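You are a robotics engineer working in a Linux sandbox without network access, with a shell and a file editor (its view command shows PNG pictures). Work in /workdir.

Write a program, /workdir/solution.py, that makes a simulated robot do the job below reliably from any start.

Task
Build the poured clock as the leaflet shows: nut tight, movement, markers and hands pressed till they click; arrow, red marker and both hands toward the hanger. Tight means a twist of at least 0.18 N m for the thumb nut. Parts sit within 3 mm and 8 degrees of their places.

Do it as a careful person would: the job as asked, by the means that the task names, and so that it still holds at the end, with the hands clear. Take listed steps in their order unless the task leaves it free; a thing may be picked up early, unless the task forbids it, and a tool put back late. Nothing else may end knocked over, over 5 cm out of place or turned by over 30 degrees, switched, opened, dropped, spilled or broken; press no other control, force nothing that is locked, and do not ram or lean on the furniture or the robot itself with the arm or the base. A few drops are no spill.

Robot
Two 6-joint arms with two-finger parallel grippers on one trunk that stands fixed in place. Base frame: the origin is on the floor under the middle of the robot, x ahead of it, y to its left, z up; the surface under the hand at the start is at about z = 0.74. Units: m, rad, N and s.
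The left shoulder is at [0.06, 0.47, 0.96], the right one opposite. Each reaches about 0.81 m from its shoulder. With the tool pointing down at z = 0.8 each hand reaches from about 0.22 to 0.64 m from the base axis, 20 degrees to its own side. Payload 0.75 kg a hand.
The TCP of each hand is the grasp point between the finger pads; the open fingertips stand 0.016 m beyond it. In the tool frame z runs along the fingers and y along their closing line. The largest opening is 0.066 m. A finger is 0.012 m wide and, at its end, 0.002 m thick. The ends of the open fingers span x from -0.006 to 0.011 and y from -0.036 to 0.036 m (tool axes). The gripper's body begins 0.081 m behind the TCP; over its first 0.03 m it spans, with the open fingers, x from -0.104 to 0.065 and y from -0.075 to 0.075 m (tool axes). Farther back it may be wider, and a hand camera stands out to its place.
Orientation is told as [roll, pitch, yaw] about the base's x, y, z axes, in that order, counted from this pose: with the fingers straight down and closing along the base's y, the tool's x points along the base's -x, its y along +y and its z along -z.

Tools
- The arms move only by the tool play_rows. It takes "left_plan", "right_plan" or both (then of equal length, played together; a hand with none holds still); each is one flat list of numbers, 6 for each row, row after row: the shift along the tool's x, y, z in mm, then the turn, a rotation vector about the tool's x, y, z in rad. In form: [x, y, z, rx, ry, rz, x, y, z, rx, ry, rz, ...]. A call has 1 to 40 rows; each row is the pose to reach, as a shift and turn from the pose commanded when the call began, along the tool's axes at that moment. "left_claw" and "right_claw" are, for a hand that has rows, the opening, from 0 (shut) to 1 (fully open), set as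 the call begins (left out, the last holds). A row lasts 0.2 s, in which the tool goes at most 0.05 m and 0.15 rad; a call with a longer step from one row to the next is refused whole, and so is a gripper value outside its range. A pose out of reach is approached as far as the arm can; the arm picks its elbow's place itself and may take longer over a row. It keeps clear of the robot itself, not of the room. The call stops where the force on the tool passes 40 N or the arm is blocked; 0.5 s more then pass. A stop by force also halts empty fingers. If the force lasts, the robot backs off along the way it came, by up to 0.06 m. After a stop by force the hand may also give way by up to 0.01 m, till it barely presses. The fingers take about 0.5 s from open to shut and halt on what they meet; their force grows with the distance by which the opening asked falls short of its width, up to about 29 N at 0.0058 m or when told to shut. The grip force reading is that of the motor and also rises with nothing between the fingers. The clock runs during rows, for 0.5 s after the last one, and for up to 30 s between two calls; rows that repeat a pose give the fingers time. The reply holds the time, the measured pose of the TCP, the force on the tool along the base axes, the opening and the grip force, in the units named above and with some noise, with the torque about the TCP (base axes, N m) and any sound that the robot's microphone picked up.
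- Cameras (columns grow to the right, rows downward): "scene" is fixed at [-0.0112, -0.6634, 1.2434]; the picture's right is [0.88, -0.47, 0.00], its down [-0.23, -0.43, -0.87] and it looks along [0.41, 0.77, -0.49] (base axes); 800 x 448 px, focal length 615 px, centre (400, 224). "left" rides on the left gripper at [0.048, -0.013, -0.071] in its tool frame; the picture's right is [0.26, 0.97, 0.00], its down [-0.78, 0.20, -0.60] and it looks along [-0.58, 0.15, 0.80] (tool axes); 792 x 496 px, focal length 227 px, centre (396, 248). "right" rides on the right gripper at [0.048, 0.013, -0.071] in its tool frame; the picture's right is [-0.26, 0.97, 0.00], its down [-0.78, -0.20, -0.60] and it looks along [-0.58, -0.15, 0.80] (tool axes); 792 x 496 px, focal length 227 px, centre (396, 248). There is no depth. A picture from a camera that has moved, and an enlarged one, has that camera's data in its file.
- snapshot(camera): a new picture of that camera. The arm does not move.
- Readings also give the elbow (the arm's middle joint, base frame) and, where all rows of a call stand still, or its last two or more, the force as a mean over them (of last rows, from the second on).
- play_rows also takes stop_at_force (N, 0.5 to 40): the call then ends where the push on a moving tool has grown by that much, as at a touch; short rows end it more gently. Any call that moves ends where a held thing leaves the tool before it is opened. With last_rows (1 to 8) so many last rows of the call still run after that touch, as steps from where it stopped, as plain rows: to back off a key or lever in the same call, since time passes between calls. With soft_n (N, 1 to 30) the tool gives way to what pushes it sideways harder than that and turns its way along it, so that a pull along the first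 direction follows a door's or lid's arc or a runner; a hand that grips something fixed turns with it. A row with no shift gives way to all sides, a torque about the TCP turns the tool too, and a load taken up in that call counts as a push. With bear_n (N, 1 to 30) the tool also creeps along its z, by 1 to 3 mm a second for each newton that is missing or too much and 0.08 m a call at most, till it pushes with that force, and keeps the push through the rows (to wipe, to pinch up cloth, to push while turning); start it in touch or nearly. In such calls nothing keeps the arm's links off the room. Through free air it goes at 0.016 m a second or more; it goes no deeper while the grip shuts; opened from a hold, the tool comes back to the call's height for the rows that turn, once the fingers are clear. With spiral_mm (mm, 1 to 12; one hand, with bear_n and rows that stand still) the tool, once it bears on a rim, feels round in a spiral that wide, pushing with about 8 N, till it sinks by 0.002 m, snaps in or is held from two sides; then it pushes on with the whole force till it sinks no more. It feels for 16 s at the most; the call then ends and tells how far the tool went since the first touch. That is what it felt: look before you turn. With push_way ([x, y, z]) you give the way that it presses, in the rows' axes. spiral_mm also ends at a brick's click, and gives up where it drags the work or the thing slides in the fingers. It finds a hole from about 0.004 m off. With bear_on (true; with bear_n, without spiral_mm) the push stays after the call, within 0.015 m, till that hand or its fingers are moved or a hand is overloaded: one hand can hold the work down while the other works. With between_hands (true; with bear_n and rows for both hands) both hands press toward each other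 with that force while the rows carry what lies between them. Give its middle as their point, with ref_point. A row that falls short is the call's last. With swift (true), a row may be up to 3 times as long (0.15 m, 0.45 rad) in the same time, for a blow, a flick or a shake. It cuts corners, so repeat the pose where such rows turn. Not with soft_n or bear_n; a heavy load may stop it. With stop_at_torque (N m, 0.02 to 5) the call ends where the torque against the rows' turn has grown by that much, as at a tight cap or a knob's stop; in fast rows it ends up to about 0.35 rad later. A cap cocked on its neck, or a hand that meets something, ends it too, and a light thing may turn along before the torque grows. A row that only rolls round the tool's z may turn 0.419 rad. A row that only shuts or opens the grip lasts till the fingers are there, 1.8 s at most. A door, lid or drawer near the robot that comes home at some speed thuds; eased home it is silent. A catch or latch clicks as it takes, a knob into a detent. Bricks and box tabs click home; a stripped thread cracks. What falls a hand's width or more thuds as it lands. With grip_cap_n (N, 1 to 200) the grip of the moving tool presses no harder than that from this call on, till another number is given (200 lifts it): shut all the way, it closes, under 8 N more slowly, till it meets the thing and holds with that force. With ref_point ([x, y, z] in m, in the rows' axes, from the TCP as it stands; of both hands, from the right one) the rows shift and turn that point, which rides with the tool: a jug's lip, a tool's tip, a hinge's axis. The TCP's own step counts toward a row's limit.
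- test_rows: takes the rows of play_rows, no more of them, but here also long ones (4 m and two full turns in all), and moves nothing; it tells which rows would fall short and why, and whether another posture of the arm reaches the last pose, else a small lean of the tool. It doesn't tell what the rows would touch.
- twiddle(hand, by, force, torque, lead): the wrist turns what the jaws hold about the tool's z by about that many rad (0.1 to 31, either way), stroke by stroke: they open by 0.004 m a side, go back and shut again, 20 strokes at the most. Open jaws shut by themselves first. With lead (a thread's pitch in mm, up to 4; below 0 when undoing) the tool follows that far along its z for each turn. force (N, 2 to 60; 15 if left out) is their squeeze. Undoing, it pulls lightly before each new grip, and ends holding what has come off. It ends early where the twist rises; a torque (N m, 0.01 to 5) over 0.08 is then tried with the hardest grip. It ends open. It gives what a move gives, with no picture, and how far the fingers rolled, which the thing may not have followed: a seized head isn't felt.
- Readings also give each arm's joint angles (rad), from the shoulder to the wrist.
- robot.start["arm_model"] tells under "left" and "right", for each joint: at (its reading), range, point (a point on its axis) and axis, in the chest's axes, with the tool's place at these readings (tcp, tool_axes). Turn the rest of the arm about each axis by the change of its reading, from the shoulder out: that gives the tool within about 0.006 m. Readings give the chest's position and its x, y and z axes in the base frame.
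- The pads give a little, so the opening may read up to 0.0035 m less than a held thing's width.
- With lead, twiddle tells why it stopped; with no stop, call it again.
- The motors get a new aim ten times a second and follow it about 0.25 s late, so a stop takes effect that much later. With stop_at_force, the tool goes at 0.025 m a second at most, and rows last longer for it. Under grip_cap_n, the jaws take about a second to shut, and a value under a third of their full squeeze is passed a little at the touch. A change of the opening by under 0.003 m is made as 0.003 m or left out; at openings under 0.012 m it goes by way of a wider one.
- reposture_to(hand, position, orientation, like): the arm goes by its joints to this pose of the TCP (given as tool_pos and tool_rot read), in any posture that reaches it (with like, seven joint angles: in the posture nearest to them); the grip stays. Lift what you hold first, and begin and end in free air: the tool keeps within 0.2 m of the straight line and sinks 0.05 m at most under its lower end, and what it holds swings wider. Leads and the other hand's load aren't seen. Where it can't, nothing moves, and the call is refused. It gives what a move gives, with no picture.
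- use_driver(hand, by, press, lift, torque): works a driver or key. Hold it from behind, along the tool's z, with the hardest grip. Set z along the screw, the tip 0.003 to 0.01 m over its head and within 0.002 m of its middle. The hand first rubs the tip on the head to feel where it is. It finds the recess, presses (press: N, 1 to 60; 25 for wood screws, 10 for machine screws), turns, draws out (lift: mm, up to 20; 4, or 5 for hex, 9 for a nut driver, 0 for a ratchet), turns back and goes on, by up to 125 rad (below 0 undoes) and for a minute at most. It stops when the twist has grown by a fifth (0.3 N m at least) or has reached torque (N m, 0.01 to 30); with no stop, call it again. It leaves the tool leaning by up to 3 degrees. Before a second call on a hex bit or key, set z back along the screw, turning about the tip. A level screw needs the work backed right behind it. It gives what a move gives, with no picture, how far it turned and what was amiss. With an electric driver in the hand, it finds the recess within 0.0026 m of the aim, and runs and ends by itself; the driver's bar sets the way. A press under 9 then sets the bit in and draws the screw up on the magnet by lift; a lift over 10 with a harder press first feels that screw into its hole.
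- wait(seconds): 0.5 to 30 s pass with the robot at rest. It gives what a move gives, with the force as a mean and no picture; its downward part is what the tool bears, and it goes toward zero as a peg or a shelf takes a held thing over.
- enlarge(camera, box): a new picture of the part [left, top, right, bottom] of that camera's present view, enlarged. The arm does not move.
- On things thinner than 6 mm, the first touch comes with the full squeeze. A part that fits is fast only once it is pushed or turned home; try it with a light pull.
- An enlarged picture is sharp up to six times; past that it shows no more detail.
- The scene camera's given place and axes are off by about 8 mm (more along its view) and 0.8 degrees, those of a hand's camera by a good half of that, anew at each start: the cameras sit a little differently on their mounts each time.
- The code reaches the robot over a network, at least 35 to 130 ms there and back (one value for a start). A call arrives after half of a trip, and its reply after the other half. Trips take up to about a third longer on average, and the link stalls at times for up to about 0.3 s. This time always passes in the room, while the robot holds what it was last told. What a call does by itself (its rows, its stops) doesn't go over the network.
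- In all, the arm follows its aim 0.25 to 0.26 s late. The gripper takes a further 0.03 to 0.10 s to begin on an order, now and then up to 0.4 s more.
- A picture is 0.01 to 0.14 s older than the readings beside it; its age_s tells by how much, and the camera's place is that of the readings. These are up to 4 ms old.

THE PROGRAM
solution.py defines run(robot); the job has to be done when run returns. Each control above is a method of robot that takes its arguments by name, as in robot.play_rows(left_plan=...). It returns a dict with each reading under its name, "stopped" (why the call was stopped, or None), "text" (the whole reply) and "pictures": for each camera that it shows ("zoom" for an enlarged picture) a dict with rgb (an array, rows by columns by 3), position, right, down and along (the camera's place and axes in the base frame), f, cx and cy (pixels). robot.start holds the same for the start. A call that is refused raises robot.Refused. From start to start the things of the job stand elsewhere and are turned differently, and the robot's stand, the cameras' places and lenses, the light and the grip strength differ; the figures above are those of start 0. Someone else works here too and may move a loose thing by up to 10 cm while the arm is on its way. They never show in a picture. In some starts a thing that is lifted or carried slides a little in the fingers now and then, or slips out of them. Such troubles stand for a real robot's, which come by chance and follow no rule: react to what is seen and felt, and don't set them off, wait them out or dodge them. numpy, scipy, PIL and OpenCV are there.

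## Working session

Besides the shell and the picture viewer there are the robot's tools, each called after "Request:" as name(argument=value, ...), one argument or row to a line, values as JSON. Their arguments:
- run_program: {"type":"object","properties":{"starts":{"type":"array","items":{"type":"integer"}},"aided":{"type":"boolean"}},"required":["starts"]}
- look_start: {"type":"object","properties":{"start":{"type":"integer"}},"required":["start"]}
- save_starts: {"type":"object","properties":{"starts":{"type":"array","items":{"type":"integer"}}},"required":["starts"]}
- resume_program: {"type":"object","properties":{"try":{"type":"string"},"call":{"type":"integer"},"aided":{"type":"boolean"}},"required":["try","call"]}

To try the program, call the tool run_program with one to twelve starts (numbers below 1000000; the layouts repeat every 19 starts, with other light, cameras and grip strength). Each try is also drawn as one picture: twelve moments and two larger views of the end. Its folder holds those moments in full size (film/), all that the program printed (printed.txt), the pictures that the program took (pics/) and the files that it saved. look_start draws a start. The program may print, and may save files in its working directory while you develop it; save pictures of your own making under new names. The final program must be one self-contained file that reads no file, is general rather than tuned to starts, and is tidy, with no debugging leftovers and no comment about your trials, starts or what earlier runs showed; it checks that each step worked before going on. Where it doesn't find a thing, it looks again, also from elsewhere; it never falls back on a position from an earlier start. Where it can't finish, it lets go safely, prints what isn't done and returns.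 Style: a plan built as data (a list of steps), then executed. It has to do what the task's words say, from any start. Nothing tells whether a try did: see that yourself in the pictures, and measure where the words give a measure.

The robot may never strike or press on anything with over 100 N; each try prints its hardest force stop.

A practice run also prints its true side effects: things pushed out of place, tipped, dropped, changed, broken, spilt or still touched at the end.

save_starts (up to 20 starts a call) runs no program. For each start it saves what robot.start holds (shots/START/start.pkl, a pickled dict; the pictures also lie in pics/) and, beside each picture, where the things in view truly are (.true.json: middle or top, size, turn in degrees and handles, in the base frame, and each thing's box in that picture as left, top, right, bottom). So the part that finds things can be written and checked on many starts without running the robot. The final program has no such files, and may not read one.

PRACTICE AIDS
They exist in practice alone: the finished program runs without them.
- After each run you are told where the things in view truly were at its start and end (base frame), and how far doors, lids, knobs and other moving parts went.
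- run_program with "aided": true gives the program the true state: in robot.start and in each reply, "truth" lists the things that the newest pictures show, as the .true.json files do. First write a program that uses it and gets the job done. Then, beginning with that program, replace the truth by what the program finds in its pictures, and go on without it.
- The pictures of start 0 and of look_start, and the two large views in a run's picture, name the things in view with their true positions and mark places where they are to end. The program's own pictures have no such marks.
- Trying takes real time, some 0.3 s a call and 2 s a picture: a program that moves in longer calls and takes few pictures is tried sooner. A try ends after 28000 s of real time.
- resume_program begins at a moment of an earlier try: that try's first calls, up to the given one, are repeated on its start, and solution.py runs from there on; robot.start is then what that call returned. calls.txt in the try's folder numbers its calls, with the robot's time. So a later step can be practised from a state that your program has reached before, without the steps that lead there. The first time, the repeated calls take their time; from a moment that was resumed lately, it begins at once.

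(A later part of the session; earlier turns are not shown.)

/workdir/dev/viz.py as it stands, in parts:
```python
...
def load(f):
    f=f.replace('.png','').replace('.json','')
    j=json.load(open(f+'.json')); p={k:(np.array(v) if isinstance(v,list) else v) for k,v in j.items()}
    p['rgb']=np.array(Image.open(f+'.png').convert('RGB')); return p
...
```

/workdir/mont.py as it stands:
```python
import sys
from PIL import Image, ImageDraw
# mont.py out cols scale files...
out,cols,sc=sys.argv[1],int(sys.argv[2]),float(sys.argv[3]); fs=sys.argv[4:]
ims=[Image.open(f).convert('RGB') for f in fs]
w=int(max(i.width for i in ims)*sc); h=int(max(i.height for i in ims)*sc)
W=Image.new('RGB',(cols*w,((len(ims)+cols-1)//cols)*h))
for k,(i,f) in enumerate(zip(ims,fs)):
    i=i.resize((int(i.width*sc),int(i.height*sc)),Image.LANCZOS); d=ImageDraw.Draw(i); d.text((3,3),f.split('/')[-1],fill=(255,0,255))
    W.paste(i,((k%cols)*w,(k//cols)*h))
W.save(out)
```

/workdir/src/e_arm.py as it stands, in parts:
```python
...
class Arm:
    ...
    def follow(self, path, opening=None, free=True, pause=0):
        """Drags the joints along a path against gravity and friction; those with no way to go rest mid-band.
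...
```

```bash
cd /workdir && python3 - <<'E'
import pickle,numpy as np
np.set_printoptions(precision=1,suppress=True,linewidth=200)
Fo=pickle.load(open('runs/029_start8/follow.pkl','rb'))
for r in Fo[:110]:
    if r['side']!='left': continue
    print(r['call'],'F' if r['free'] else 'c',len(r['path']),'step',(r['path'][-1]-r['q0'])*1e3,'over',(r['q']-r['path'][-1])*1e3,'c-q',(r['c']-r['q'])*1e3,'sag',r['sag'][1:3]*1e3,'w',r['w0']*1e3)
E
```

```text
4 F 8 step [-734.4  -61.5  107.2   -0.9  -70.3 -909.8] over [-0.1  5.8 -4.7 -0.1  2.   4.4] c-q [ -4.4  -9.3 -15.7   2.3   0.   -8.4] sag [-17.  -10.3] w [0. 0. 0. 0. 0. 0.]
6 F 3 step [-206.3  -89.   111.3    0.1  -25.2   -6.3] over [ 6.3 -9.2  3.9  0.1  3.3  5.4] c-q [-10.8 -20.4  -3.1  -0.1  -5.3 -10.4] sag [-15.7 -10.2] w [ 0.1 -3.4  2.8  0.   0.  -2.7]
8 F 4 step [ -49.5  239.   170.5   41.4 -428.4   -3.2] over [ 7.4  3.5 -1.4 -3.4  5.3  3.4] c-q [-12.5  -6.9   2.2   5.6  -7.6  -8. ] sag [-17.2  -9. ] w [-3.8  4.4 -1.4  0.  -2.  -4.1]
10 F 14 step [ -31.4  -94.   134.7    4.4  -45.  1650.1] over [-2.2 -6.8  4.5  3.9 -4.3 -3.8] c-q [ -4.9 -22.4  -3.   -0.6   0.6   6.5] sag [-15.5  -9. ] w [-4.9 -1.6  0.7  2.1 -3.4 -2.5]
12 F 26 step [  112.2    66.1   -91.8    -3.2    30.  -3075.4] over [-2.8  6.1 -6.7  2.4  3.8 -2.8] c-q [  6.8  -8.3 -13.4   0.2  -1.4  -0.8] sag [-16.7  -8.9] w [-1.2  3.2 -2.3  1.   0.9  1. ]
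14 F 16 step [ -99.  -450.7  571.4   45.8 -618.9 1469.6] over [ 3.3 -2.7  1.2 -2.5  5.9  3.2] c-q [ -7.4 -17.7   1.5   4.8  -8.5   1.4] sag [-10.1  -8.2] w [ 1.2 -2.3  3.1  0.4 -1.9  2.1]
16 F 11 step [  891.    797.1 -1421.2   -45.2  1119.     48. ] over [  7.2  -3.6  13.3  -4.7 -10.5   1.7] c-q [ -2.7  -2.4 -33.6   6.9  12.5  -5.7] sag [-21.6 -10.7] w [-1.6  0.9  0.2  1.6 -4.1 -1.3]
18 F 3 step [-204.9 -159.9  211.5    4.7  -50.9   -3.2] over [ -1.8  10.8 -21.1   0.5  11.2   1.6] c-q [ -3.9 -45.2  18.3   2.4 -11.5  -5.8] sag [-20.1 -10.6] w [-4.3  2.1 -8.   2.8  6.3 -1. ]
20 F 5 step [ 129.5 -272.3  375.1    1.  -102.7  729. ] over [-0.8 -3.6  3.4  1.8 -4.7 -2.7] c-q [  5.3 -28.1  -1.    0.3   1.3   6.4] sag [-16.8 -10.5] w [ 0.1 -5.9 10.9  0.4 -5.3 -1.2]
22 F 6 step [-236.6  313.4   56.2   -2.7 -365.  -279.4] over [-0.4  0.8  8.2 -4.3 -5.5  1.4] c-q [-4.1 -5.2 -7.3  2.1  3.5 -5.4] sag [-18.7  -9.4] w [0.5 0.7 0.6 0.1 1.5 1.3]
24 F 3 step [  -9.3  101.7   28.2    4.1 -133.5   -9.3] over [-0.1  0.1  6.4  2.3 -5.7 -5.7] c-q [-4.2 -4.8 -7.7 -0.1  5.6  1.2] sag [-18.7  -8.6] w [ 0.2 -0.5 -4.9  0.   3.3 -0.8]
25 F 2 step [  0.1  50.7  -0.9  -2.4 -50.5   5.8] over [-0.3 -4.4 -5.7  0.8  8.6 -0.4] c-q [  0.4  -0.3 -17.7  -3.   -6.3   7. ] sag [-18.8  -8.3] w [ 0.2 -0.3 -6.3  0.   5.1  3. ]
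26 F 1 step [ 0.   9.6  0.   0.1 -2.4  0. ] over [ 0.1 -9.3 -0.1 -1.5 -1.8  0.9] c-q [ 0.   7.3 -9.5  1.  -1.3  1.7] sag [-18.8  -8.3] w [ 0.1  2.4 -1.4 -0.5 -1.1  2.6]
27 F 1 step [0.  9.3 0.  1.2 1.9 0. ] over [-0.8 -7.1 -4.   1.3  3.3 -1.3] c-q [ 0.9 10.5 -5.5  0.5 -1.3  3.6] sag [-18.8  -8.3] w [ 0.1  7.9 -1.3 -0.4  0.   2.3]
28 F 1 step [0.  9.1 0.  0.9 2.4 0. ] over [-1.1 -8.7 -0.3  2.2 -2.6 -3.1] c-q [ 1.2 16.2 -6.2 -1.2  2.6  5.3] sag [-18.8  -8.3] w [ 0.1 12.   1.8 -1.2 -2.   2.2]
29 F 1 step [0.  8.8 0.  0.8 3.  0. ] over [-0.  -6.3 -5.1 -0.7  4.   0.1] c-q [ 0.2 18.8 -1.5  0.4 -2.4  1.9] sag [-18.9  -8.3] w [ 0.1 17.   1.7 -2.5 -0.4  2.1]
30 F 1 step [0.  8.9 0.  0.8 3.2 0. ] over [ 0.  -8.7  0.  -0.8 -3.4 -0. ] c-q [ 0.1 24.7 -3.6  1.   2.6  2. ] sag [-18.9  -8.3] w [ 0.1 20.5  4.6 -2.  -2.8  2. ]
34 F 5 step [  -0.  -166.2  -55.3   -1.3  221.5    2.3] over [ 0.2  1.7  0.2 -1.9 -0.7  1.5] c-q [ -0.2 -30.5 -19.1  -0.1   2.6   2.4] sag [-18.6  -9.7] w [ 0.1 25.4  4.4 -1.5 -0.7  1.9]
35 F 5 step [ 108.3  -38.6 -336.6   -8.3  374.7 -438.7] over [-0.7  0.8 -1.3 -0.3 -0.4 -0.7] c-q [  5.2  -4.8 -19.5  -1.9   2.5  -3.3] sag [-19.6 -10.8] w [ 0.   3.1  0.6 -0.2  0.3  0.3]
37 F 3 step [-167.8    4.4  -53.4    0.3   50.     0.7] over [-2.6  1.4  3.5 -2.5 -5.7 -1. ] c-q [ -1.7  -5.9 -24.1   2.2   7.8   5.2] sag [-19.7 -10.9] w [0.4 0.4 0.9 0.2 0.3 0.5]
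39 F 4 step [ 150.3 -411.8  546.7    3.7 -133.2  579.1] over [-4.4  0.2 -1.2  2.8 -1.  -8.4] c-q [  9.2 -27.4   0.2  -0.6  -0.4  12.6] sag [-14.8 -10.7] w [ 1.7 -0.7 -1.9  0.   3.5  0.7]
41 F 7 step [-264.7  498.  -206.    -3.8 -290.5 -356.2] over [-0.2  8.3 -3.4 -3.  -0.1  4.3] c-q [ -4.2 -12.7   3.9   0.9  -1.9  -8.2] sag [-19.7  -9.4] w [ 2.9 -0.2  0.4  0.   1.1  5.2]
43 F 3 step [   1.7   87.9   43.6    2.8 -136.3   -2.2] over [-1.   3.4  4.2 -2.8 -6.1  2.1] c-q [  5.  -11.1  -1.7   5.    4.2  -7.4] sag [-19.6  -8.6] w [ 0.2 -5.   2.   0.   0.1 -2.5]
44 F 2 step [  1.   45.4   1.3   2.7 -48.2  -1.9] over [-0.9  0.8  0.5 -0.4  2.1 -1. ] c-q [ 5.7 -9.4 -0.1  4.  -1.1 -5.1] sag [-19.6  -8.3] w [ 0.3 -4.5 -1.5  1.7  3.7 -2.5]
46 c 15 step [ 152.2 -270.   531.9   -5.6 -266.4 -353.8] over [-1.2  3.9 -2.  -0.  -0.2 -0.2] c-q [  5.7 -30.7   5.7  -1.6  -1.8   4.2] sag [-14.7  -6.2] w [ 0.8 -3.9 -1.5  1.5  1.6 -1.3]
48 F 2 step [  0.  -95.6 -10.4   1.  106.   -1.2] over [-1.4 -1.7 -3.   0.6  1.1 -1.9] c-q [  1.5 -24.9 -14.1   1.7   0.9  -1.6] sag [-14.6  -7.1] w [ 0.  -0.1 -0.   0.   0.  -0. ]
49 F 5 step [ 173.7 -229.7 -127.4    3.6  360.6  132. ] over [-0.3 -8.1  5.3  0.4 -5.   3.5] c-q [  4.8 -18.4 -24.5   1.8   7.    0.8] sag [-14.2  -9.7] w [ 0.   1.   1.8 -0.3 -0.6  1.5]
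51 F 7 step [-779.9 -490.4  276.6   -0.2  221.5  -21.9] over [ -8.5  -9.   -4.5   0.2   5.1 -10.5] c-q [  4.   -8.9 -16.2  -0.1  -3.    6.4] sag [ -8.7 -10.6] w [ 0.2  4.9 -2.9 -0.   3.  -1.9]
53 F 8 step [-970.9    9.9  309.    -0.6 -310.5    1.5] over [ 0.2  1.8 -2.5  0.7  6.4 -5.2] c-q [-4.5 -0.6  3.3 -2.9 -8.5  1.5] sag [-7.3 -9.1] w [ 5.1  5.5 -0.  -0.  -3.   6.2]
55 F 4 step [463.8 100.2 -77.6  -0.7 -28.2  12.8] over [-7.3 -4.8 -0.6 -1.8 -1.1 -4.9] c-q [ 11.8   5.  -17.9  -0.5  -2.    1.9] sag [-8.3 -9. ] w [ 0.1 -0.9  1.5 -0.4 -3.9  3.4]
57 F 10 step [  82.2  156.1  163.1    0.5 -315.2 -986.4] over [ 3.9  5.8  5.4 -0.7 -5.9 14.2] c-q [ 2.5 -4.  -1.7  3.2  3.8 -8.6] sag [-7.7 -6.7] w [ 4.4  2.7  0.8 -0.1 -0.3  3.8]
59 F 2 step [  -0.8  183.8   29.7   -1.2 -218.9   -7.7] over [ -0.9 -33.8   1.5   2.3  36.5 -15.8] c-q [ -4.1  32.6   1.7  -4.1 -36.   10.1] sag [-7.7 -5. ] w [-0.8 -2.6 -3.   0.6  3.5 -2.4]
60 F 1 step [  0.   32.9   0.   -0.2 -38.5  13. ] over [  0.8 -10.6   0.5   5.4  10.6  -0.4] c-q [ -0.7  29.9  -7.8  -6.2 -32.3  12.4] sag [-7.7 -4.8] w [  0.1  18.7  -2.6  -1.  -19.7   8. ]
61 F 2 step [  0.1  96.7   3.6  -9.  -99.4   4.8] over [ -1.3 -68.9  -3.6   9.7  67.    3.9] c-q [  1.2  89.6   7.9 -14.2 -89.9   6.7] sag [-7.8 -4.5] w [  0.1  24.2  -2.3  -2.8 -25.3   7.9]
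62 F 1 step [  0.   76.2   0.   -5.5 -63.1  -9.3] over [  1.4 -26.9  -7.6   4.   36.9   2.4] c-q [ -1.4  87.8   4.7 -14.2 -98.9  -2.5] sag [-7.9 -4.1] w [  0.1  60.3   0.8  -8.  -60.    3.9]
63 F 1 step [  0.   30.8   0.   -7.9 -25.3   0. ] over [ -0.1 -14.5   0.1   3.7   9.3  -5.5] c-q [  0.1  88.3  -0.2 -15.9 -90.2   7.7] sag [-7.9 -3.9] w [  0.   73.2   3.7  -9.9 -78.9   2.3]
64 F 1 step [ 0.  14.4  0.  -3.8 -9.8  8.3] over [-3.4 -9.2 -1.1  1.2  7.7 -2.2] c-q [  3.4  90.3   0.9 -15.3 -92.7   9.3] sag [-7.9 -3.8] w [  0.   80.5   3.5 -12.  -83.    3.1]
65 F 1 step [ 0.   9.8  0.   7.2 -5.7 -8.9] over [ 2.  -4.4 -1.5  0.9  3.7 -4.7] c-q [ -0.6  90.2   1.2 -11.2 -92.5   5.1] sag [-7.9 -3.8] w [  1.4  85.3   3.4 -12.6 -86.8   4.4]
67 F 11 step [1239.4  186.8 -531.1   32.8  326.3 2106.7] over [ -6.9 -49.6   2.2  -9.1  54.2  -5.6] c-q [ 11.4  47.9   0.7   6.3 -56.4   1.6] sag [-13.1  -7.5] w [  0.   87.4   3.4 -13.  -88.5   7.2]
69 F 1 step [   0.    94.     0.    26.5 -102.7  -12.5] over [  0.1 -20.1  -0.3 -13.4  25.6  10.6] c-q [  4.   48.5  -6.4  18.  -60.2 -14.6] sag [-13.2  -6.9] w [  4.2  29.8   0.    2.5 -32.7   0. ]
70 F 1 step [  0.   19.8   0.   16.2 -31.6 -14.2] over [ -0.  -11.4  -2.3  -3.7  10.    3.9] c-q [  2.8  47.8  -4.4  16.1 -55.6 -14.2] sag [-13.2  -6.8] w [  2.8  37.9   0.   10.2 -43.6  -6.4]
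71 F 1 step [ 0.  12.6  0.   4.3 -6.5 -4.3] over [-0.1 -4.1 -0.  -0.7  4.3  1. ] c-q [  2.8  46.6  -3.7  15.1 -55.  -13.6] sag [-13.2  -6.7] w [  2.6  43.9   3.   12.2 -48.7  -8.6]
72 F 1 step [ 0.   0.   0.   1.  -4.5  0. ] over [ 1.2 -0.8  1.  -4.4  1.   6.8] c-q [  1.2  33.1  -4.9  19.  -53.4 -15.8] sag [-13.2  -6.7] w [  2.5  45.5   2.9  12.4 -50.3  -9. ]
73 c 2 step [ 0.  24.8  0.   0.   0.   0. ] over [ -0.9 -15.1  -2.    0.3   7.6  -1.2] c-q [  2.8  49.5  -2.3  12.4 -50.2  -7.8] sag [-13.2  -6.7] w [  2.3  41.2   2.6  14.5 -49.  -10.4]
75 c 2 step [ 0.  -6.7  0.   0.   0.   0. ] over [  0.8 -21.6  -5.9  -3.4  28.8   3.3] c-q [  0.6  22.4   0.8  12.5 -59.5  -9.8] sag [-13.3  -7. ] w [  1.8  33.8   2.1  11.9 -40.2  -8.5]
77 F 1 step [  0.   26.9   0.    2.2 -32.6  -8.5] over [ -0.6 -25.6  -0.9  -1.3  21.5   6.9] c-q [  2.   48.4  -4.3  12.  -52.3 -17. ] sag [-13.3  -7. ] w [  1.3  24.2   1.5   8.5 -28.8  -6.1]
78 F 1 step [  0.   26.1   0.    2.8 -20.   -8.6] over [  0.8 -10.6  -1.7  -0.6  15.6  -1.9] c-q [  0.4  47.4  -3.7  11.6 -57.8 -12. ] sag [-13.3  -6.8] w [  1.1  38.3   1.3   8.9 -40.2  -9.9]
79 F 1 step [  0.   11.5   0.   -1.3 -13.7   4.1] over [-1.1 -4.8  0.1  0.6  4.3 -5.1] c-q [  2.2  46.8  -2.6   6.2 -54.6   0.6] sag [-13.3  -6.8] w [  1.1  43.5   4.2   8.9 -48.3  -8.4]
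80 F 1 step [ 0.   0.   0.   2.2 -4.5  0. ] over [ 1.2  0.5 -3.1 -3.3  7.7  6.2] c-q [ -0.2  31.9   0.3  14.  -59.8 -11.5] sag [-13.3  -6.8] w [  1.   45.6   4.    8.4 -50.1  -5.3]
81 c 2 step [ 0.  26.3  0.   0.   0.   0. ] over [ -0.2 -15.2   0.3  -3.2   3.8   4. ] c-q [  1.   49.2  -1.2  11.9 -49.3  -9.5] sag [-13.3  -6.7] w [  0.9  41.2   6.7  10.1 -52.8  -6.4]
83 c 2 step [ 0.  -8.9  0.   0.   0.   0. ] over [  0.2 -27.5   1.7  -4.9  22.2   2.6] c-q [  0.4  27.9  -4.3  11.2 -55.   -6.6] sag [-13.3  -7. ] w [  0.7  33.5   5.4   8.2 -42.8  -5.2]
85 F 1 step [  0.   29.5   0.   12.1 -33.2 -10.9] over [ -0.7 -25.1  -3.   -4.9  27.4   0.5] c-q [  1.2  47.3   0.   12.9 -59.7  -8.2] sag [-13.3  -7. ] w [  0.5  23.7   3.8   5.8 -30.3  -3.7]
86 F 1 step [  0.   26.7   0.    6.7 -22.8   0. ] over [-0.  -8.  -1.1 -4.5 13.9  4.5] c-q [  0.5  43.9   0.7  15.1 -60.9  -8.2] sag [-13.4  -6.8] w [  0.5  37.4   6.3   8.4 -45.1  -3.8]
87 F 1 step [  0.    8.6   0.    4.6 -12.7  -7.3] over [ 0.3 -6.9  0.4 -1.   6.   8.6] c-q [  0.1  46.4  -1.4  14.1 -59.9 -16.5] sag [-13.4  -6.8] w [  0.4  41.    5.8  10.8 -51.9  -3.9]
88 F 1 step [ 0.   0.   0.   0.5 -6.6 -7.8] over [-0.   0.2 -1.5 -3.6  3.   1.3] c-q [  0.4  31.1   0.3  14.5 -60.  -14.3] sag [-13.4  -6.8] w [  0.4  44.7   5.6  11.4 -54.9  -9. ]
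89 c 2 step [ 0.  27.7  0.   0.   0.   0. ] over [  0.2 -16.9   0.5  -1.9   2.3   1.2] c-q [  0.1  50.4  -2.6  11.8 -49.8  -9.4] sag [-13.4  -6.7] w [  0.4  40.2   5.1  11.5 -54.6  -9.4]
91 c 2 step [ 0.  -5.7  0.   0.   0.   0. ] over [ -1.  -26.6  -2.3  -3.4  22.7   0.4] c-q [  1.2  26.4  -1.3  10.5 -56.6  -6.2] sag [-13.4  -7. ] w [  0.3  32.7   4.1   9.3 -44.3  -7.7]
93 F 1 step [ 19.1  19.   21.9 -34.1 -69.8  48.5] over [ -2.4 -20.4  -4.   -5.4  28.6   9.7] c-q [  7.1  42.5  10.3   9.9 -62.4 -11.2] sag [-13.2  -6.9] w [  0.2  23.5   3.    6.7 -31.8  -5.5]
94 F 1 step [  0.   22.5   0.   11.1 -21.5 -16.5] over [ -0.  -16.9  -0.1  -4.1   6.9   3.7] c-q [  1.7  49.4  -1.3  15.7 -55.5 -18.6] sag [-13.2  -6.9] w [  1.6  33.9   5.3   9.4 -46.6 -10.9]
95 F 1 step [ 0.  16.9  0.   4.4 -6.9 -4. ] over [-1.4 -7.7  1.5  0.8  0.5 -1.7] c-q [  2.9  49.2  -3.4  13.  -51.8 -15.1] sag [-13.2  -6.8] w [  1.5  43.    4.8  11.6 -49.2 -12.8]
96 c 2 step [ 0.  27.3  0.   0.   0.   0. ] over [  0.8 -10.9  -4.2  -1.9   9.9   2.2] c-q [  0.6  53.5  -0.8  12.2 -55.6 -13.1] sag [-13.3  -6.7] w [  1.4  46.7   1.6  10.9 -48.5 -11.5]
98 c 2 step [  0.  -10.2   0.    0.    0.    0. ] over [ -1.7 -23.1  -1.2   0.4  18.   -5.1] c-q [  2.7  28.8  -4.5   6.8 -49.9  -2.5] sag [-13.2  -7. ] w [  1.2  40.7   1.4   9.5 -42.3 -10. ]
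100 F 1 step [  0.   26.7   0.    9.5 -19.2  -5.1] over [ -0.5 -20.9  -3.2  -8.3  25.7   0.7] c-q [  1.4  47.6  -2.6  17.  -57.  -11.6] sag [-13.3  -6.9] w [  0.9  28.2   1.    6.6 -29.3  -6.9]
101 F 1 step [  0.   22.6   0.    9.5 -20.9   0. ] over [ -1.3 -10.9   0.9   3.4  11.2  -2.8] c-q [  2.   48.6  -3.8   9.9 -56.2  -4.2] sag [-13.3  -6.8] w [  0.7  39.1   3.8  11.1 -43.   -7. ]
102 F 1 step [  0.   10.5   0.    0.1 -13.    0. ] over [-0.2 -7.4  0.7 -3.4  9.4  1.2] c-q [  0.9  50.5  -3.9  12.1 -59.9  -7.7] sag [-13.3  -6.8] w [  0.7  44.6   3.6   8.8 -48.6  -6.5]
103 F 1 step [  0.    0.    0.    4.  -10.6  -5.6] over [ 0.5  1.4 -1.  -2.4 -4.7  5.6] c-q [  0.2  33.8  -2.3  14.  -50.9 -15.9] sag [-13.3  -6.8] w [  0.7  48.4   3.4   9.4 -53.6  -6.3]
104 F 1 step [ 0.   0.   0.   1.2  6.4 -4. ] over [-1.5  0.5 -1.4  8.6  1.5 -7. ] c-q [  2.1  29.6  -2.3   4.  -48.1  -6.4] sag [-13.3  -6.8] w [  0.6  43.4   3.1  10.4 -48.5  -9.4]
105 c 2 step [ 0.  26.9  0.   0.   0.   0. ] over [ -0.9 -14.3  -0.3  -2.3   9.9  -1.4] c-q [  2.6  49.   -3.7   6.7 -51.9  -2.9] sag [-13.3  -6.7] w [  1.9  42.2   3.    5.2 -48.9  -5.1]
107 c 2 step [ 0.  -8.6  0.   0.   0.   0. ] over [ -1.2 -23.5  -3.1  -5.4  23.7   2.3] c-q [  2.4  24.4  -1.8   8.5 -53.9  -5.4] sag [-13.3  -7. ] w [  1.6  34.    2.4   4.2 -39.5  -4.1]
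109 F 1 step [  0.   28.2   0.    8.5 -30.5   0. ] over [ -1.3 -23.7  -1.6  -3.6  23.3  -0.3] c-q [  2.4  46.4  -3.4   8.8 -53.4  -2.6] sag [-13.3  -7. ] w [  1.1  24.2   1.7   3.  -28.1  -2.9]
110 F 1 step [  0.   24.5   0.    6.9 -20.9  -4.5] over [ -1.1 -11.6  -0.5  -3.1  14.8  -1. ] c-q [  2.   47.2  -1.8  10.2 -57.3  -5.5] sag [-13.3  -6.9] w [  1.   37.1   4.5   5.  -40.5  -2.5]
111 F 1 step [  0.   11.9   0.    5.7 -14.5   0. ] over [ 0.2 -5.3 -3.  -5.4 10.8  2.8] c-q [  0.7  46.7   0.4  14.3 -60.9  -4.6] sag [-13.4  -6.8] w [  0.9  42.8   4.1   6.6 -48.1  -1.8]
112 F 1 step [ 0.   0.   0.   4.8 -6.2 -4.2] over [-2.  -0.7  1.  -0.6  2.6  3. ] c-q [  2.8  32.8  -0.8  12.6 -58.5  -8.7] sag [-13.4  -6.8] w [  0.9  45.5   7.    9.8 -53.9  -1.7]
113 F 1 step [ 16.3   0.   22.9 -34.2 -40.7  38.7] over [-8.8  1.  -3.8  9.5  8.1 -8.8] c-q [ 15.5  27.   13.5  -1.9 -63.5   9.3] sag [-13.2  -6.7] w [  2.1  41.1   6.3   9.8 -53.4  -3.5]
114 c 2 step [ 0.  16.4  0.   0.   0.   0. ] over [ -0.5 -15.2   1.4  -7.2  -0.    5.2] c-q [  7.3  47.2  -0.2  10.6 -51.9  -3.4] sag [-13.2  -6.6] w [  7.3  35.8   8.3   3.6 -55.5   2. ]
115 c 2 step [ 0.  -9.1  0.   0.   0.   0. ] over [  1.2 -23.8  -2.6  -6.1  22.6   4.7] c-q [  3.8  22.9   1.4   8.5 -60.   -3.3] sag [-13.2  -6.9] w [  6.6  32.    7.4   3.2 -49.7   1.8]
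117 F 1 step [  0.   28.    0.   26.1 -22.  -27.1] over [ -0.7 -28.2  -1.6 -13.3  23.7  14.5] c-q [  5.3  49.    0.1  17.8 -60.4 -17.3] sag [-13.2  -7. ] w [  4.6  22.3   5.2   2.2 -34.6   1.2]
118 F 1 step [  0.   29.1   0.   15.5 -21.  -17.1] over [  0.4 -14.1   0.8  -9.4   6.5   8.2] c-q [  3.5  50.6  -0.1  21.7 -55.3 -19.8] sag [-13.2  -6.8] w [  3.9  37.9   7.4  10.1 -46.8  -7.5]
119 F 1 step [ 0.  13.7  0.   8.9 -8.5 -7.6] over [-0.6 -4.8 -0.2 -1.8  9.1  0.3] c-q [  4.1  48.3   0.2  19.4 -60.  -16.5] sag [-13.2  -6.7] w [  3.5  44.9   6.7  15.4 -49.  -12.2]
120 F 1 step [ 0.   0.   0.   3.4 -9.   0. ] over [ 0.2  0.5  0.7  6.8  3.8 -2. ] c-q [  3.2  33.5  -0.9  11.6 -59.4 -10.2] sag [-13.2  -6.7] w [  3.4  47.1   6.5  16.2 -53.7 -12.2]
121 F 1 step [ 0.   0.   0.  -7.1 -4.8  0. ] over [ 0.7  0.1 -1.4 -1.7  2.9  4.6] c-q [  2.3  29.    0.4  10.9 -58.6 -15.6] sag [-13.2  -6.7] w [  3.   42.3   5.8  11.5 -53.7 -10.9]
122 c 2 step [ 0.  25.2  0.   0.   0.   0. ] over [ -1.  -13.8   0.3   0.4   4.5  -1.5] c-q [  3.5  47.5  -2.   10.2 -51.6  -8.1] sag [-13.2  -6.6] w [  2.9  40.9   5.6  12.3 -54.7 -11.2]
124 c 2 step [ 0.  -9.8  0.   0.   0.   0. ] over [ -1.1 -20.8  -8.2  -4.8  28.6   0. ] c-q [  2.9  20.9   4.9  12.4 -62.3  -6.9] sag [-13.3  -7. ] w [  2.4  33.2   4.6  10.  -44.5  -9.1]
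126 F 1 step [  0.   28.1   0.    5.4 -18.2   0. ] over [  0.1 -26.6  -1.2  -5.3  20.    4. ] c-q [  1.6  48.3  -2.3  14.5 -53.1 -10.4] sag [-13.3  -7. ] w [  1.7  23.2   3.2   7.  -31.1  -6.3]
127 F 1 step [  0.   27.2   0.    5.  -18.1   0. ] over [-0.1 -9.   0.5 -0.3 10.  -1.3] c-q [  1.5  45.4  -4.5  12.2 -53.3  -4.7] sag [-13.3  -6.8] w [  1.4  37.8   2.7   9.8 -41.3  -6. ]
128 F 1 step [  0.    8.8   0.    0.6 -11.5   0. ] over [ 0.1 -6.8 -0.5 -1.8 11.8  1. ] c-q [  1.2  47.3  -3.7  13.6 -59.8  -6.5] sag [-13.3  -6.8] w [  1.3  42.    2.5   9.6 -46.   -5.5]
129 F 1 step [  0.    7.    0.    1.5 -11.    0. ] over [-0.1 -2.4 -1.  -1.2  7.4 -0.4] c-q [  1.3  46.6  -3.3  14.  -62.1  -5. ] sag [-13.3  -6.8] w [  1.3  45.7   2.4  10.6 -52.6  -5.4]
130 F 1 step [ 0.   0.   0.   1.3 -5.9  0. ] over [ 0.   0.6 -1.3  1.6 -7.9  0.6] c-q [  1.2  32.8  -3.   11.8 -50.7  -5.9] sag [-13.3  -6.8] w [  1.3  46.7   2.4  11.2 -56.6  -5.3]
131 c 2 step [ 0.  23.4  0.   0.   0.   0. ] over [  0.1 -15.9  -0.2  -0.9   7.4   3.7] c-q [  0.9  51.7  -4.5   9.5 -51.3  -7.9] sag [-13.3  -6.7] w [  1.1  42.3   2.2   9.8 -49.7  -4.8]
133 c 2 step [ 0.  -5.7  0.   0.   0.   0. ] over [ -1.1 -24.3  -3.2  -3.2  21.1   0.6] c-q [  1.9  26.2  -2.2   9.4 -53.   -3.6] sag [-13.3  -7. ] w [  1.   35.3   1.8   8.2 -41.5  -4. ]
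135 F 1 step [  0.   28.8   0.    8.8 -36.9 -13.3] over [  0.8 -25.8  -1.7  -5.   30.   11.1] c-q [ -0.1  49.7  -3.8  13.1 -61.8 -18. ] sag [-13.4  -7. ] w [  0.7  25.4   1.3   5.9 -29.9  -2.9]
136 F 1 step [  0.   26.7   0.    3.4 -27.5  -9.1] over [ -1.3 -10.3  -2.3  -1.7  12.6   2.8] c-q [  1.9  48.3  -0.3  12.4 -60.9 -16.2] sag [-13.4  -6.9] w [  0.6  39.5   4.1   8.6 -46.3  -9.4]
137 F 1 step [ 11.2   0.   29.7 -22.1 -56.8  25.8] over [-6.2 -0.2  0.6  4.5  5.4 -7.1] c-q [ 11.2  31.4   9.6   2.6 -59.6   0.3] sag [-13.1  -6.6] w [  0.5  44.4   6.8   9.3 -52.2 -10.8]
138 F 1 step [  0.   -4.6   0.   11.1  -6.2 -11.5] over [ 0.8 -8.1  0.  -9.4  0.1  4.1] c-q [  3.4  23.9  -0.5  17.9 -55.8 -14.3] sag [-13.1  -6.7] w [  4.2  40.6   6.2   6.3 -53.7  -6.2]
139 c 2 step [ 0.  28.6  0.   0.   0.   0. ] over [  0.6 -14.3  -0.8  -2.6   7.4  -0.4] c-q [  2.2  47.2  -1.6  11.8 -47.6  -6.2] sag [-13.1  -6.6] w [  3.4  42.4   5.   11.5 -49.7  -8.2]
141 c 2 step [ 0. -9.  0.  0.  0.  0.] over [  0.1 -21.9  -5.4  -5.4  28.    1.2] c-q [  1.9  21.9   1.6  12.1 -57.1  -6. ] sag [-13.1  -6.9] w [  2.6  32.4   3.8   8.8 -38.   -6.2]
143 F 1 step [  0.   27.8   0.   13.1 -31.4  -8.8] over [ -1.2 -23.8  -1.6  -6.3  24.1   7.2] c-q [  3.   45.5  -2.4  14.8 -53.2 -15.7] sag [-13.2  -6.9] w [  1.9  23.1   2.7   6.2 -27.1  -4.4]
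144 F 1 step [  0.   24.6   0.    9.4 -21.7 -11. ] over [ 0.9 -9.5 -1.3 -8.8 16.5  6.1] c-q [  0.7  44.3  -0.   20.7 -58.6 -18.6] sag [-13.2  -6.8] w [  1.6  36.1   5.4   9.7 -40.1  -8.5]
145 F 1 step [  0.   10.2   0.    6.6 -15.1   0. ] over [ 0.1 -4.9  0.8  0.6  4.  -1.9] c-q [  1.4  44.2  -2.6  16.2 -54.8 -10. ] sag [-13.2  -6.7] w [  1.5  40.7   4.9  14.7 -48.7 -11.9]
146 F 1 step [ 0.   0.   0.  -0.6 -5.4  0. ] over [-0.2  0.3 -6.6  0.1 11.7  0.4] c-q [  1.6  29.6   4.7  11.8 -64.2 -11.9] sag [-13.3  -6.8] w [  1.4  43.1   4.8  14.1 -50.5 -11.5]
147 c 2 step [ 0.  28.1  0.   0.   0.   0. ] over [ -0.3 -16.1   0.9   3.    2.7  -4.9] c-q [  1.4  48.8  -1.    8.8 -51.4  -4.2] sag [-13.3  -6.7] w [  1.3  39.2   7.3  13.5 -55.7 -10.5]
149 c 2 step [ 0.  -7.8  0.   0.   0.   0. ] over [ -0.9 -25.2  -5.1  -2.9  23.   -2.4] c-q [  1.7  24.4   2.9  11.2 -57.5  -4. ] sag [-13.3  -7. ] w [  1.1  31.9   6.   11.  -45.4  -8.5]
151 F 1 step [  0.   30.8   0.    1.4 -23.1   0. ] over [ -0.9 -24.7  -1.1  -0.9  20.1   3.6] c-q [  1.7  45.8  -1.4  10.9 -54.2  -9.6] sag [-13.3  -7. ] w [  0.8  22.6   4.2   7.8 -32.1  -6. ]
152 F 1 step [  0.   25.2   0.    3.  -18.7   0. ] over [  1.3 -12.3  -1.3  -3.3  16.5   1.2] c-q [ -0.7  46.9  -1.8  13.4 -60.9  -6.7] sag [-13.3  -6.9] w [  0.6  36.1   3.6   7.9 -42.4  -5.4]
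153 F 1 step [  0.   13.    0.    0.2 -15.    0. ] over [-0.3 -2.5 -3.7  0.3  8.3 -1. ] c-q [  0.9  43.4   0.4   9.2 -61.3  -4.1] sag [-13.4  -6.8] w [  0.6  42.5   3.4   9.7 -51.   -5. ]
154 c 2 step [ 0. 25.  0.  0.  0.  0.] over [ -0.5 -16.4  -0.9   2.   -2.   -0.3] c-q [  1.1  55.    0.1   6.6 -49.   -4.2] sag [-13.4  -6.7] w [  0.6  43.3   6.3   9.3 -55.2  -4.9]
156 c 2 step [ 0.  -6.5  0.   0.   0.   0. ] over [ -0.4 -15.7  -7.8   0.3  26.3   0.4] c-q [  0.7  18.7   5.1   5.7 -62.3  -3.6] sag [-13.5  -7. ] w [  0.5  37.5   5.4   8.  -47.8  -4.2]
158 F 1 step [  6.1   2.2  38.5 -13.  -82.5  14.2] over [-5.5 -2.6 -7.4 -1.3 28.2  1.4] c-q [ 10.3  27.4  14.5   4.7 -63.6  -0.3] sag [-13.2  -6.7] w [  0.4  26.2   3.8   5.6 -33.4  -2.9]
159 F 1 step [  0.    0.    0.   14.7 -16.3 -17.5] over [  0.7 -12.1  -0.5 -12.   10.4  14.1] c-q [  2.9  24.7   1.7  20.1 -60.2 -21.7] sag [-13.2  -6.9] w [  3.6  25.8   8.    5.9 -47.7  -3.5]
```

```bash
cd /workdir && python3 - <<'E'
import pickle
L=pickle.load(open('runs/029_start8/log.pkl','rb'))
for n,name,a,r in L:
    if n in (25,57,59,60,61,62,67):
        print(n,name,[k for k in r if k not in('truth',)] if n==59 else '', [l for l in r['text'].split('\n') if not l.startswith(('left_','right_','chest','clock','truth'))])
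E
python3 mont.py pics/m.png 2 0.9 runs/029_start8/pics/022_left.png runs/029_start8/pics/041_left.png runs/029_start8/pics/043_zoom.png runs/029_start8/pics/059_zoom.png
```

```text
25 play_rows  ["left joints allow a turn about the tool's z of: [3.491, -2.443]"]
57 play_rows  ["left joints allow a turn about the tool's z of: [0.524, -1.222]"]
59 play_rows ['stopped', 'text', 'clock', 'left_tool_pos', 'left_tool_rot', 'left_force', 'left_ft_torque', 'left_width', 'left_gripper_force', 'left_joint angles', 'left_elbow', 'left hand out of reach, approached as far as the arm can', 'right_tool_pos', 'right_tool_rot', 'right_force', 'right_ft_torque', 'right_width', 'right_gripper_force', 'right_joint angles', 'right_elbow', "left joints allow a turn about the tool's z of", 'chest position', 'chest axes'] ["left hand out of reach, approached as far as the arm can: row 2 (row 2: the arm would meet the robot's body; short by 0.006 m and 0.0 rad)", "left joints allow a turn about the tool's z of: [0.0, -0.698]"]
60 play_rows  ["left joints allow a turn about the tool's z of: [0.0, -0.873]"]
61 play_rows  ["left hand out of reach, approached as far as the arm can: row 1 (row 1: the arm would meet the robot's body; short by 0.004 m and 0.0 rad)", "left joints allow a turn about the tool's z of: [0.0, -0.698]"]
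62 play_rows  ["left joints allow a turn about the tool's z of: [0.0, -0.873]"]
67 play_rows  ["left joints allow a turn about the tool's z of: [4.189, -1.92]"]Traceback (most recent call last):
  File "/workdir/mont.py", line 5, in <module>
    ims=[Image.open(f).convert('RGB') for f in fs]
         ~~~~~~~~~~^^^
    fp = builtins.open(filename, "rb")
FileNotFoundError: [Errno 2] No such file or directory: 'runs/029_start8/pics/022_left.png'
```

View /workdir/pics/m.png

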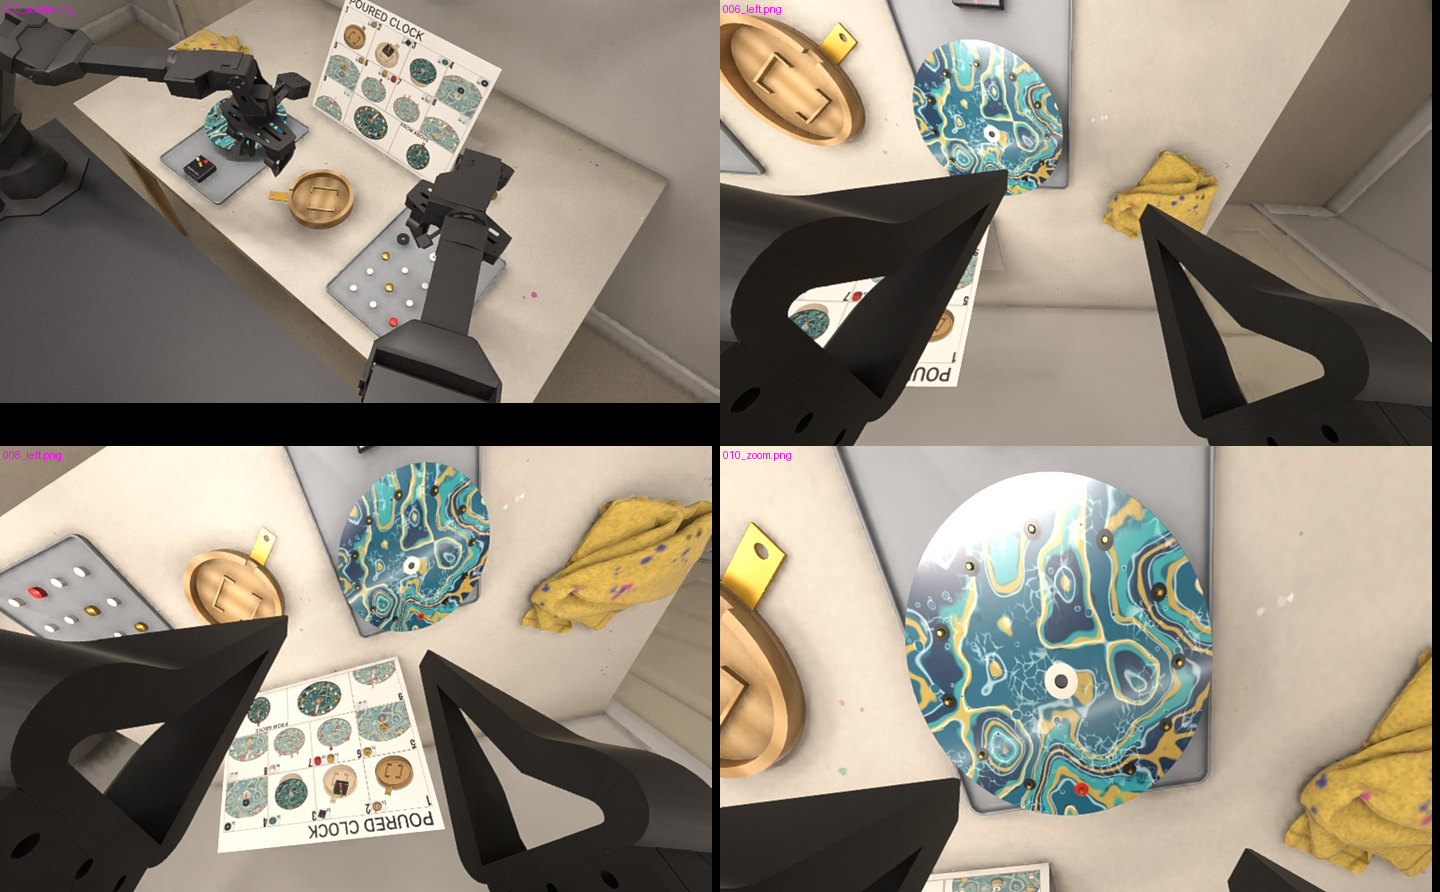

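```bash
cd /workdir && ls runs/029_start8/pics | grep png | head -24 | tr '\n' ' '; cat runs/029_start8/calls.txt | head -12
```

```text
000_left.png 000_right.png 000_scene.png 006_left.png 008_zoom.png 010_left.png 013_left.png 016_left.png 018_zoom.png 021_left.png 023_zoom.png 025_left.png 028_zoom.png 043_left.png 045_zoom.png 048_left.png 050_zoom.png 060_zoom.png 063_left.png 065_zoom.png 067_zoom.png 070_zoom.png 082_left.png 091_left.png 1 1.1 s reposture_to
2 3.7 s play_rows
3 4.5 s reposture_to
4 6.9 s play_rows
5 7.0 s snapshot
6 8.5 s play_rows
7 8.6 s enlarge
8 10.4 s play_rows
9 10.5 s snapshot
10 14.4 s play_rows
11 14.5 s snapshot
12 20.9 s play_rows
```

```bash
cd /workdir && python3 mont.py pics/m.png 2 0.9 runs/029_start8/pics/025_left.png runs/029_start8/pics/048_left.png runs/029_start8/pics/050_zoom.png runs/029_start8/pics/060_zoom.png
```

```text
(no output)
```

View /workdir/pics/m.png

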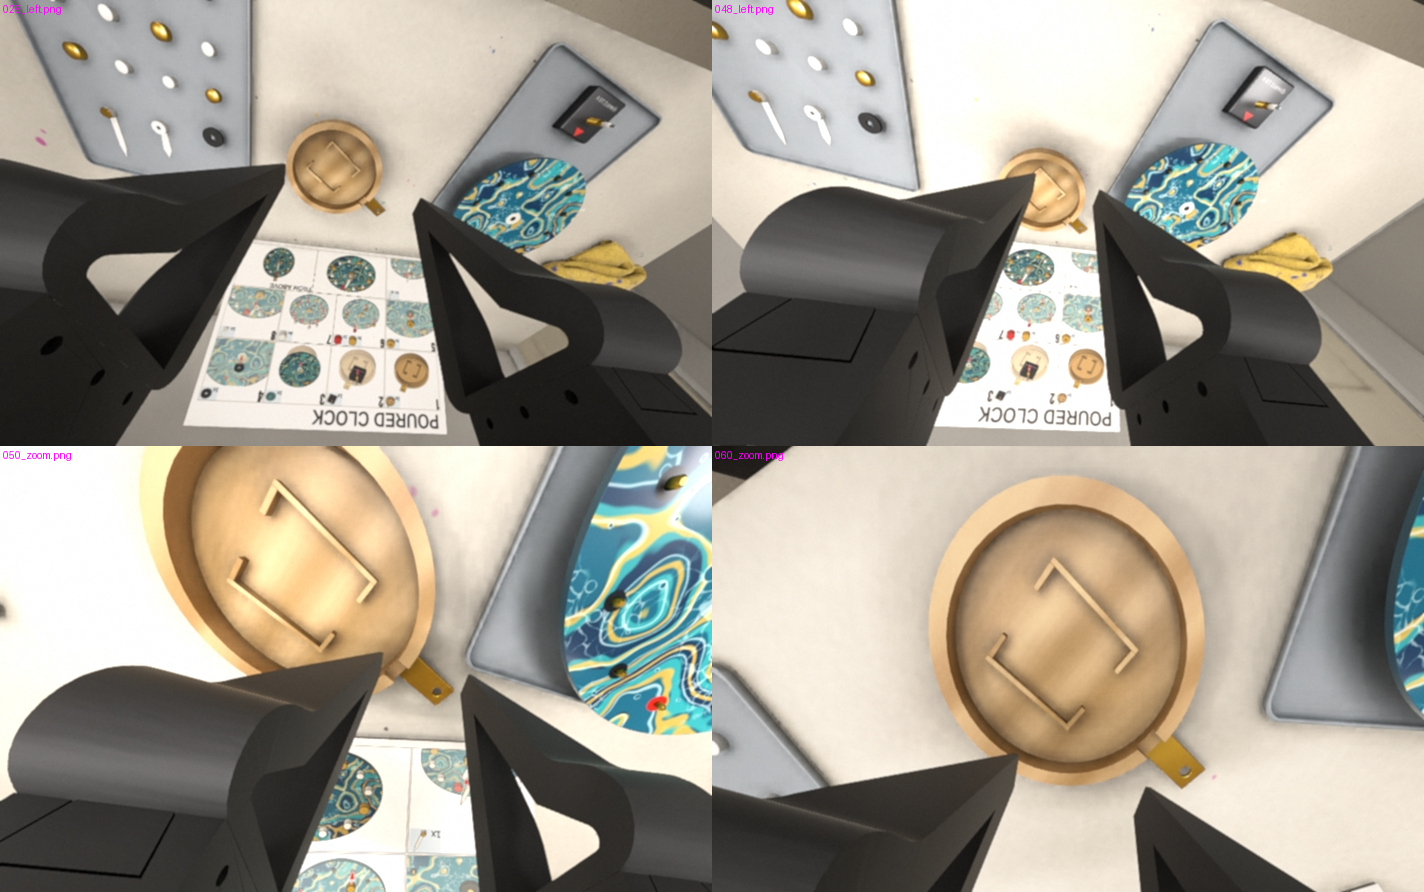

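```bash
cd /workdir && cat dev/x6.py; cut -c1-200 runs/015_start0/printed.txt | head -40; ls shots/3 shots/3/pics; python3 -c "
import json;print(json.load(open('shots/3/pics/000_left.true.json')))" | cut -c1-700
```

```text
def experiment(robot):
    cell = restore(robot, '013_start0', 58); arm = cell.left; held = cell.held
    for a in cell.arms: a.droop = np.array([0, 0.042, 0.035, 0, 0, 0]); a.wander = np.zeros(6)
    seat = lambda: raised(cell.case, CASE_FLOOR)
    point = apply(held, [-0.005, 0, 0])
    for k in range(5):
        goal = raised(seat(), 5.5 * MM) @ inverse(held)
        a = arm.line_up(goal, point, 4 * MM); say('aside', mm(a), pg(seat(), arm.tool @ held))
        r = arm.lower(goal, point, 5 * MM); say(pg(seat(), arm.tool @ held), brief(r), truth('movement'))
        v = arm.look(); s = fit_held(v, MOVEMENT, held, [2, 2, 2, 2, 2, 3], 3 * MM); say('in hand', pg(held, s.in_hand), s.quality)
        if (arm.tool @ held)[2, 3] - seat()[2, 3] < 3.5 * MM: break
    goal = arm.tool
    for f in (5, 10, 15, 20, 25, 30):
        r = arm.play([arm.lean(goal, -f * UP, point)] * 2); say(f, pg(seat(), arm.tool @ held), brief(r), truth('movement'))
    v = arm.look(); s = fit_held(v, MOVEMENT, held, [2, 2, 2, 2, 2, 3], 3 * MM); say('in hand', pg(held, s.in_hand), s.quality, truth('movement'))
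    r = arm.play([arm.lean(arm.tool, 0 * UP, point)] * 2); arm.grip(0.066); arm.move(raised(arm.tool, 0.06)); arm.look(); say(truth('movement'))
    checkpoint(cell, 'in')
[60 72s] aside 0.5 [ 1.3 -1.8  9.8] mm [-0.7 -0.2  0. ] deg
[61 73s] [-0.8  1.3  2.3] mm [ 0.1  0.4 -0.1] deg F[-1.6, 1.0, 3.0] T[0.1, -0.01, 0.03] w55.1 g29  [([0.339, 0.061, 0.778], -65.0, 1, [0.751, 0.805], [0.056, 0.056, 0.054])]
[62 73s] in hand [ 0.1  0.  -0.1] mm [-0.1  0.  -0.1] deg 0.8114285714285714
[63 74s] 5 [-1.4  2.8 -0.1] mm [ 0.2  0.4 -0. ] deg F[4.2, -5.9, 3.9] T[-0.22, 0.01, 0.01] w55.1 g29  [([0.338, 0.062, 0.776], -65.0, 1, [0.749, 0.803], [0.056, 0.056, 0.054])]
[64 75s] 10 [-1.5  2.9 -0.3] mm [ 0.2  0.4 -0. ] deg F[1.2, -1.8, 9.5] T[-0.41, -0.09, 0.01] w55.1 g29  [([0.338, 0.062, 0.776], -65.0, 1, [0.749, 0.803], [0.056, 0.056, 0.054])]
[65 76s] 15 [-1.5  2.9 -0.4] mm [ 0.2  0.4 -0. ] deg F[3.1, -5.8, 13.5] T[-0.03, 0.01, 0.1] w55.1 g29  [([0.338, 0.062, 0.776], -65.0, 1, [0.749, 0.803], [0.056, 0.056, 0.054])]
[66 77s] 20 [-1.4  2.5 -1.6] mm [ 0.   0.3 -0. ] deg F[4.6, -9.1, 16.9] T[-0.24, 0.16, 0.04] w55.1 g29 heard: snap [([0.338, 0.062, 0.775], -65.0, 0, [0.748, 0.802], [0.056, 0.056, 0.054])]
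[67 78s] 25 [-1.4  2.6 -1.7] mm [ 0.   0.3 -0. ] deg F[5.7, -9.7, 22.0] T[-0.19, 0.15, 0.12] w54.8 g29  [([0.338, 0.062, 0.775], -65.0, 0, [0.748, 0.802], [0.056, 0.056, 0.054])]
[68 79s] 30 [-1.6  2.6 -1.7] mm [-0.   0.4 -0.1] deg F[-0.5, -0.4, 25.6] T[-0.46, -0.1, 0.05] w55.1 g29  [([0.338, 0.062, 0.775], -65.0, 0, [0.748, 0.802], [0.056, 0.056, 0.054])]
[69 79s] in hand [ 0.  -0.  -0.1] mm [ 0.1  0.2 -0.2] deg 0.8793103448275862 [([0.338, 0.062, 0.775], -65.0, 0, [0.748, 0.802], [0.056, 0.056, 0.054])]
[73 81s] [([0.338, 0.063, 0.775], -65.0, 0, [0.748, 0.802], [0.056, 0.056, 0.054])]
[73 81s] checkpoint in
[73 81s] end; real 31 s
shots/3:
pics
start.pkl

shots/3/pics:
000_left.json
000_left.png
000_left.true.json
000_right.json
000_right.png
000_right.true.json
000_scene.json
000_scene.png
000_scene.true.json
{'time_s': 0.0, 'things': [{'name': 'clock case', 'centre': [0.371, 0.112, 0.753], 'size': [0.15, 0.197, 0.026], 'yaw': 135.0, 'tilt': 0, 'foot_top_z': [0.74, 0.766], 'box': [345, 65, 453, 205]}, {'name': 'poured dial', 'centre': [0.472, 0.413, 0.792], 'size': [0.2, 0.2, 0.017], 'yaw': -94.0, 'tilt': 0, 'foot_top_z': [0.784, 0.801], 'box': [489, 192, 597, 273]}, {'name': 'rubber washer', 'centre': [0.44, -0.096, 0.754], 'size': [0.028, 0.028, 0.004], 'yaw': 92.0, 'tilt': 0, 'foot_top_z': [0.752, 0.756], 'box': [231, 149, 254, 170]}, {'name': 'clock movement', 'centre': [0.314, 0.423, 0.771], 'size': [0.056, 0.056, 0.054], 'yaw': -94.0, 'tilt': 0, 'foot_top_z': [0.744, 0.797], 'box': [561, 12
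```

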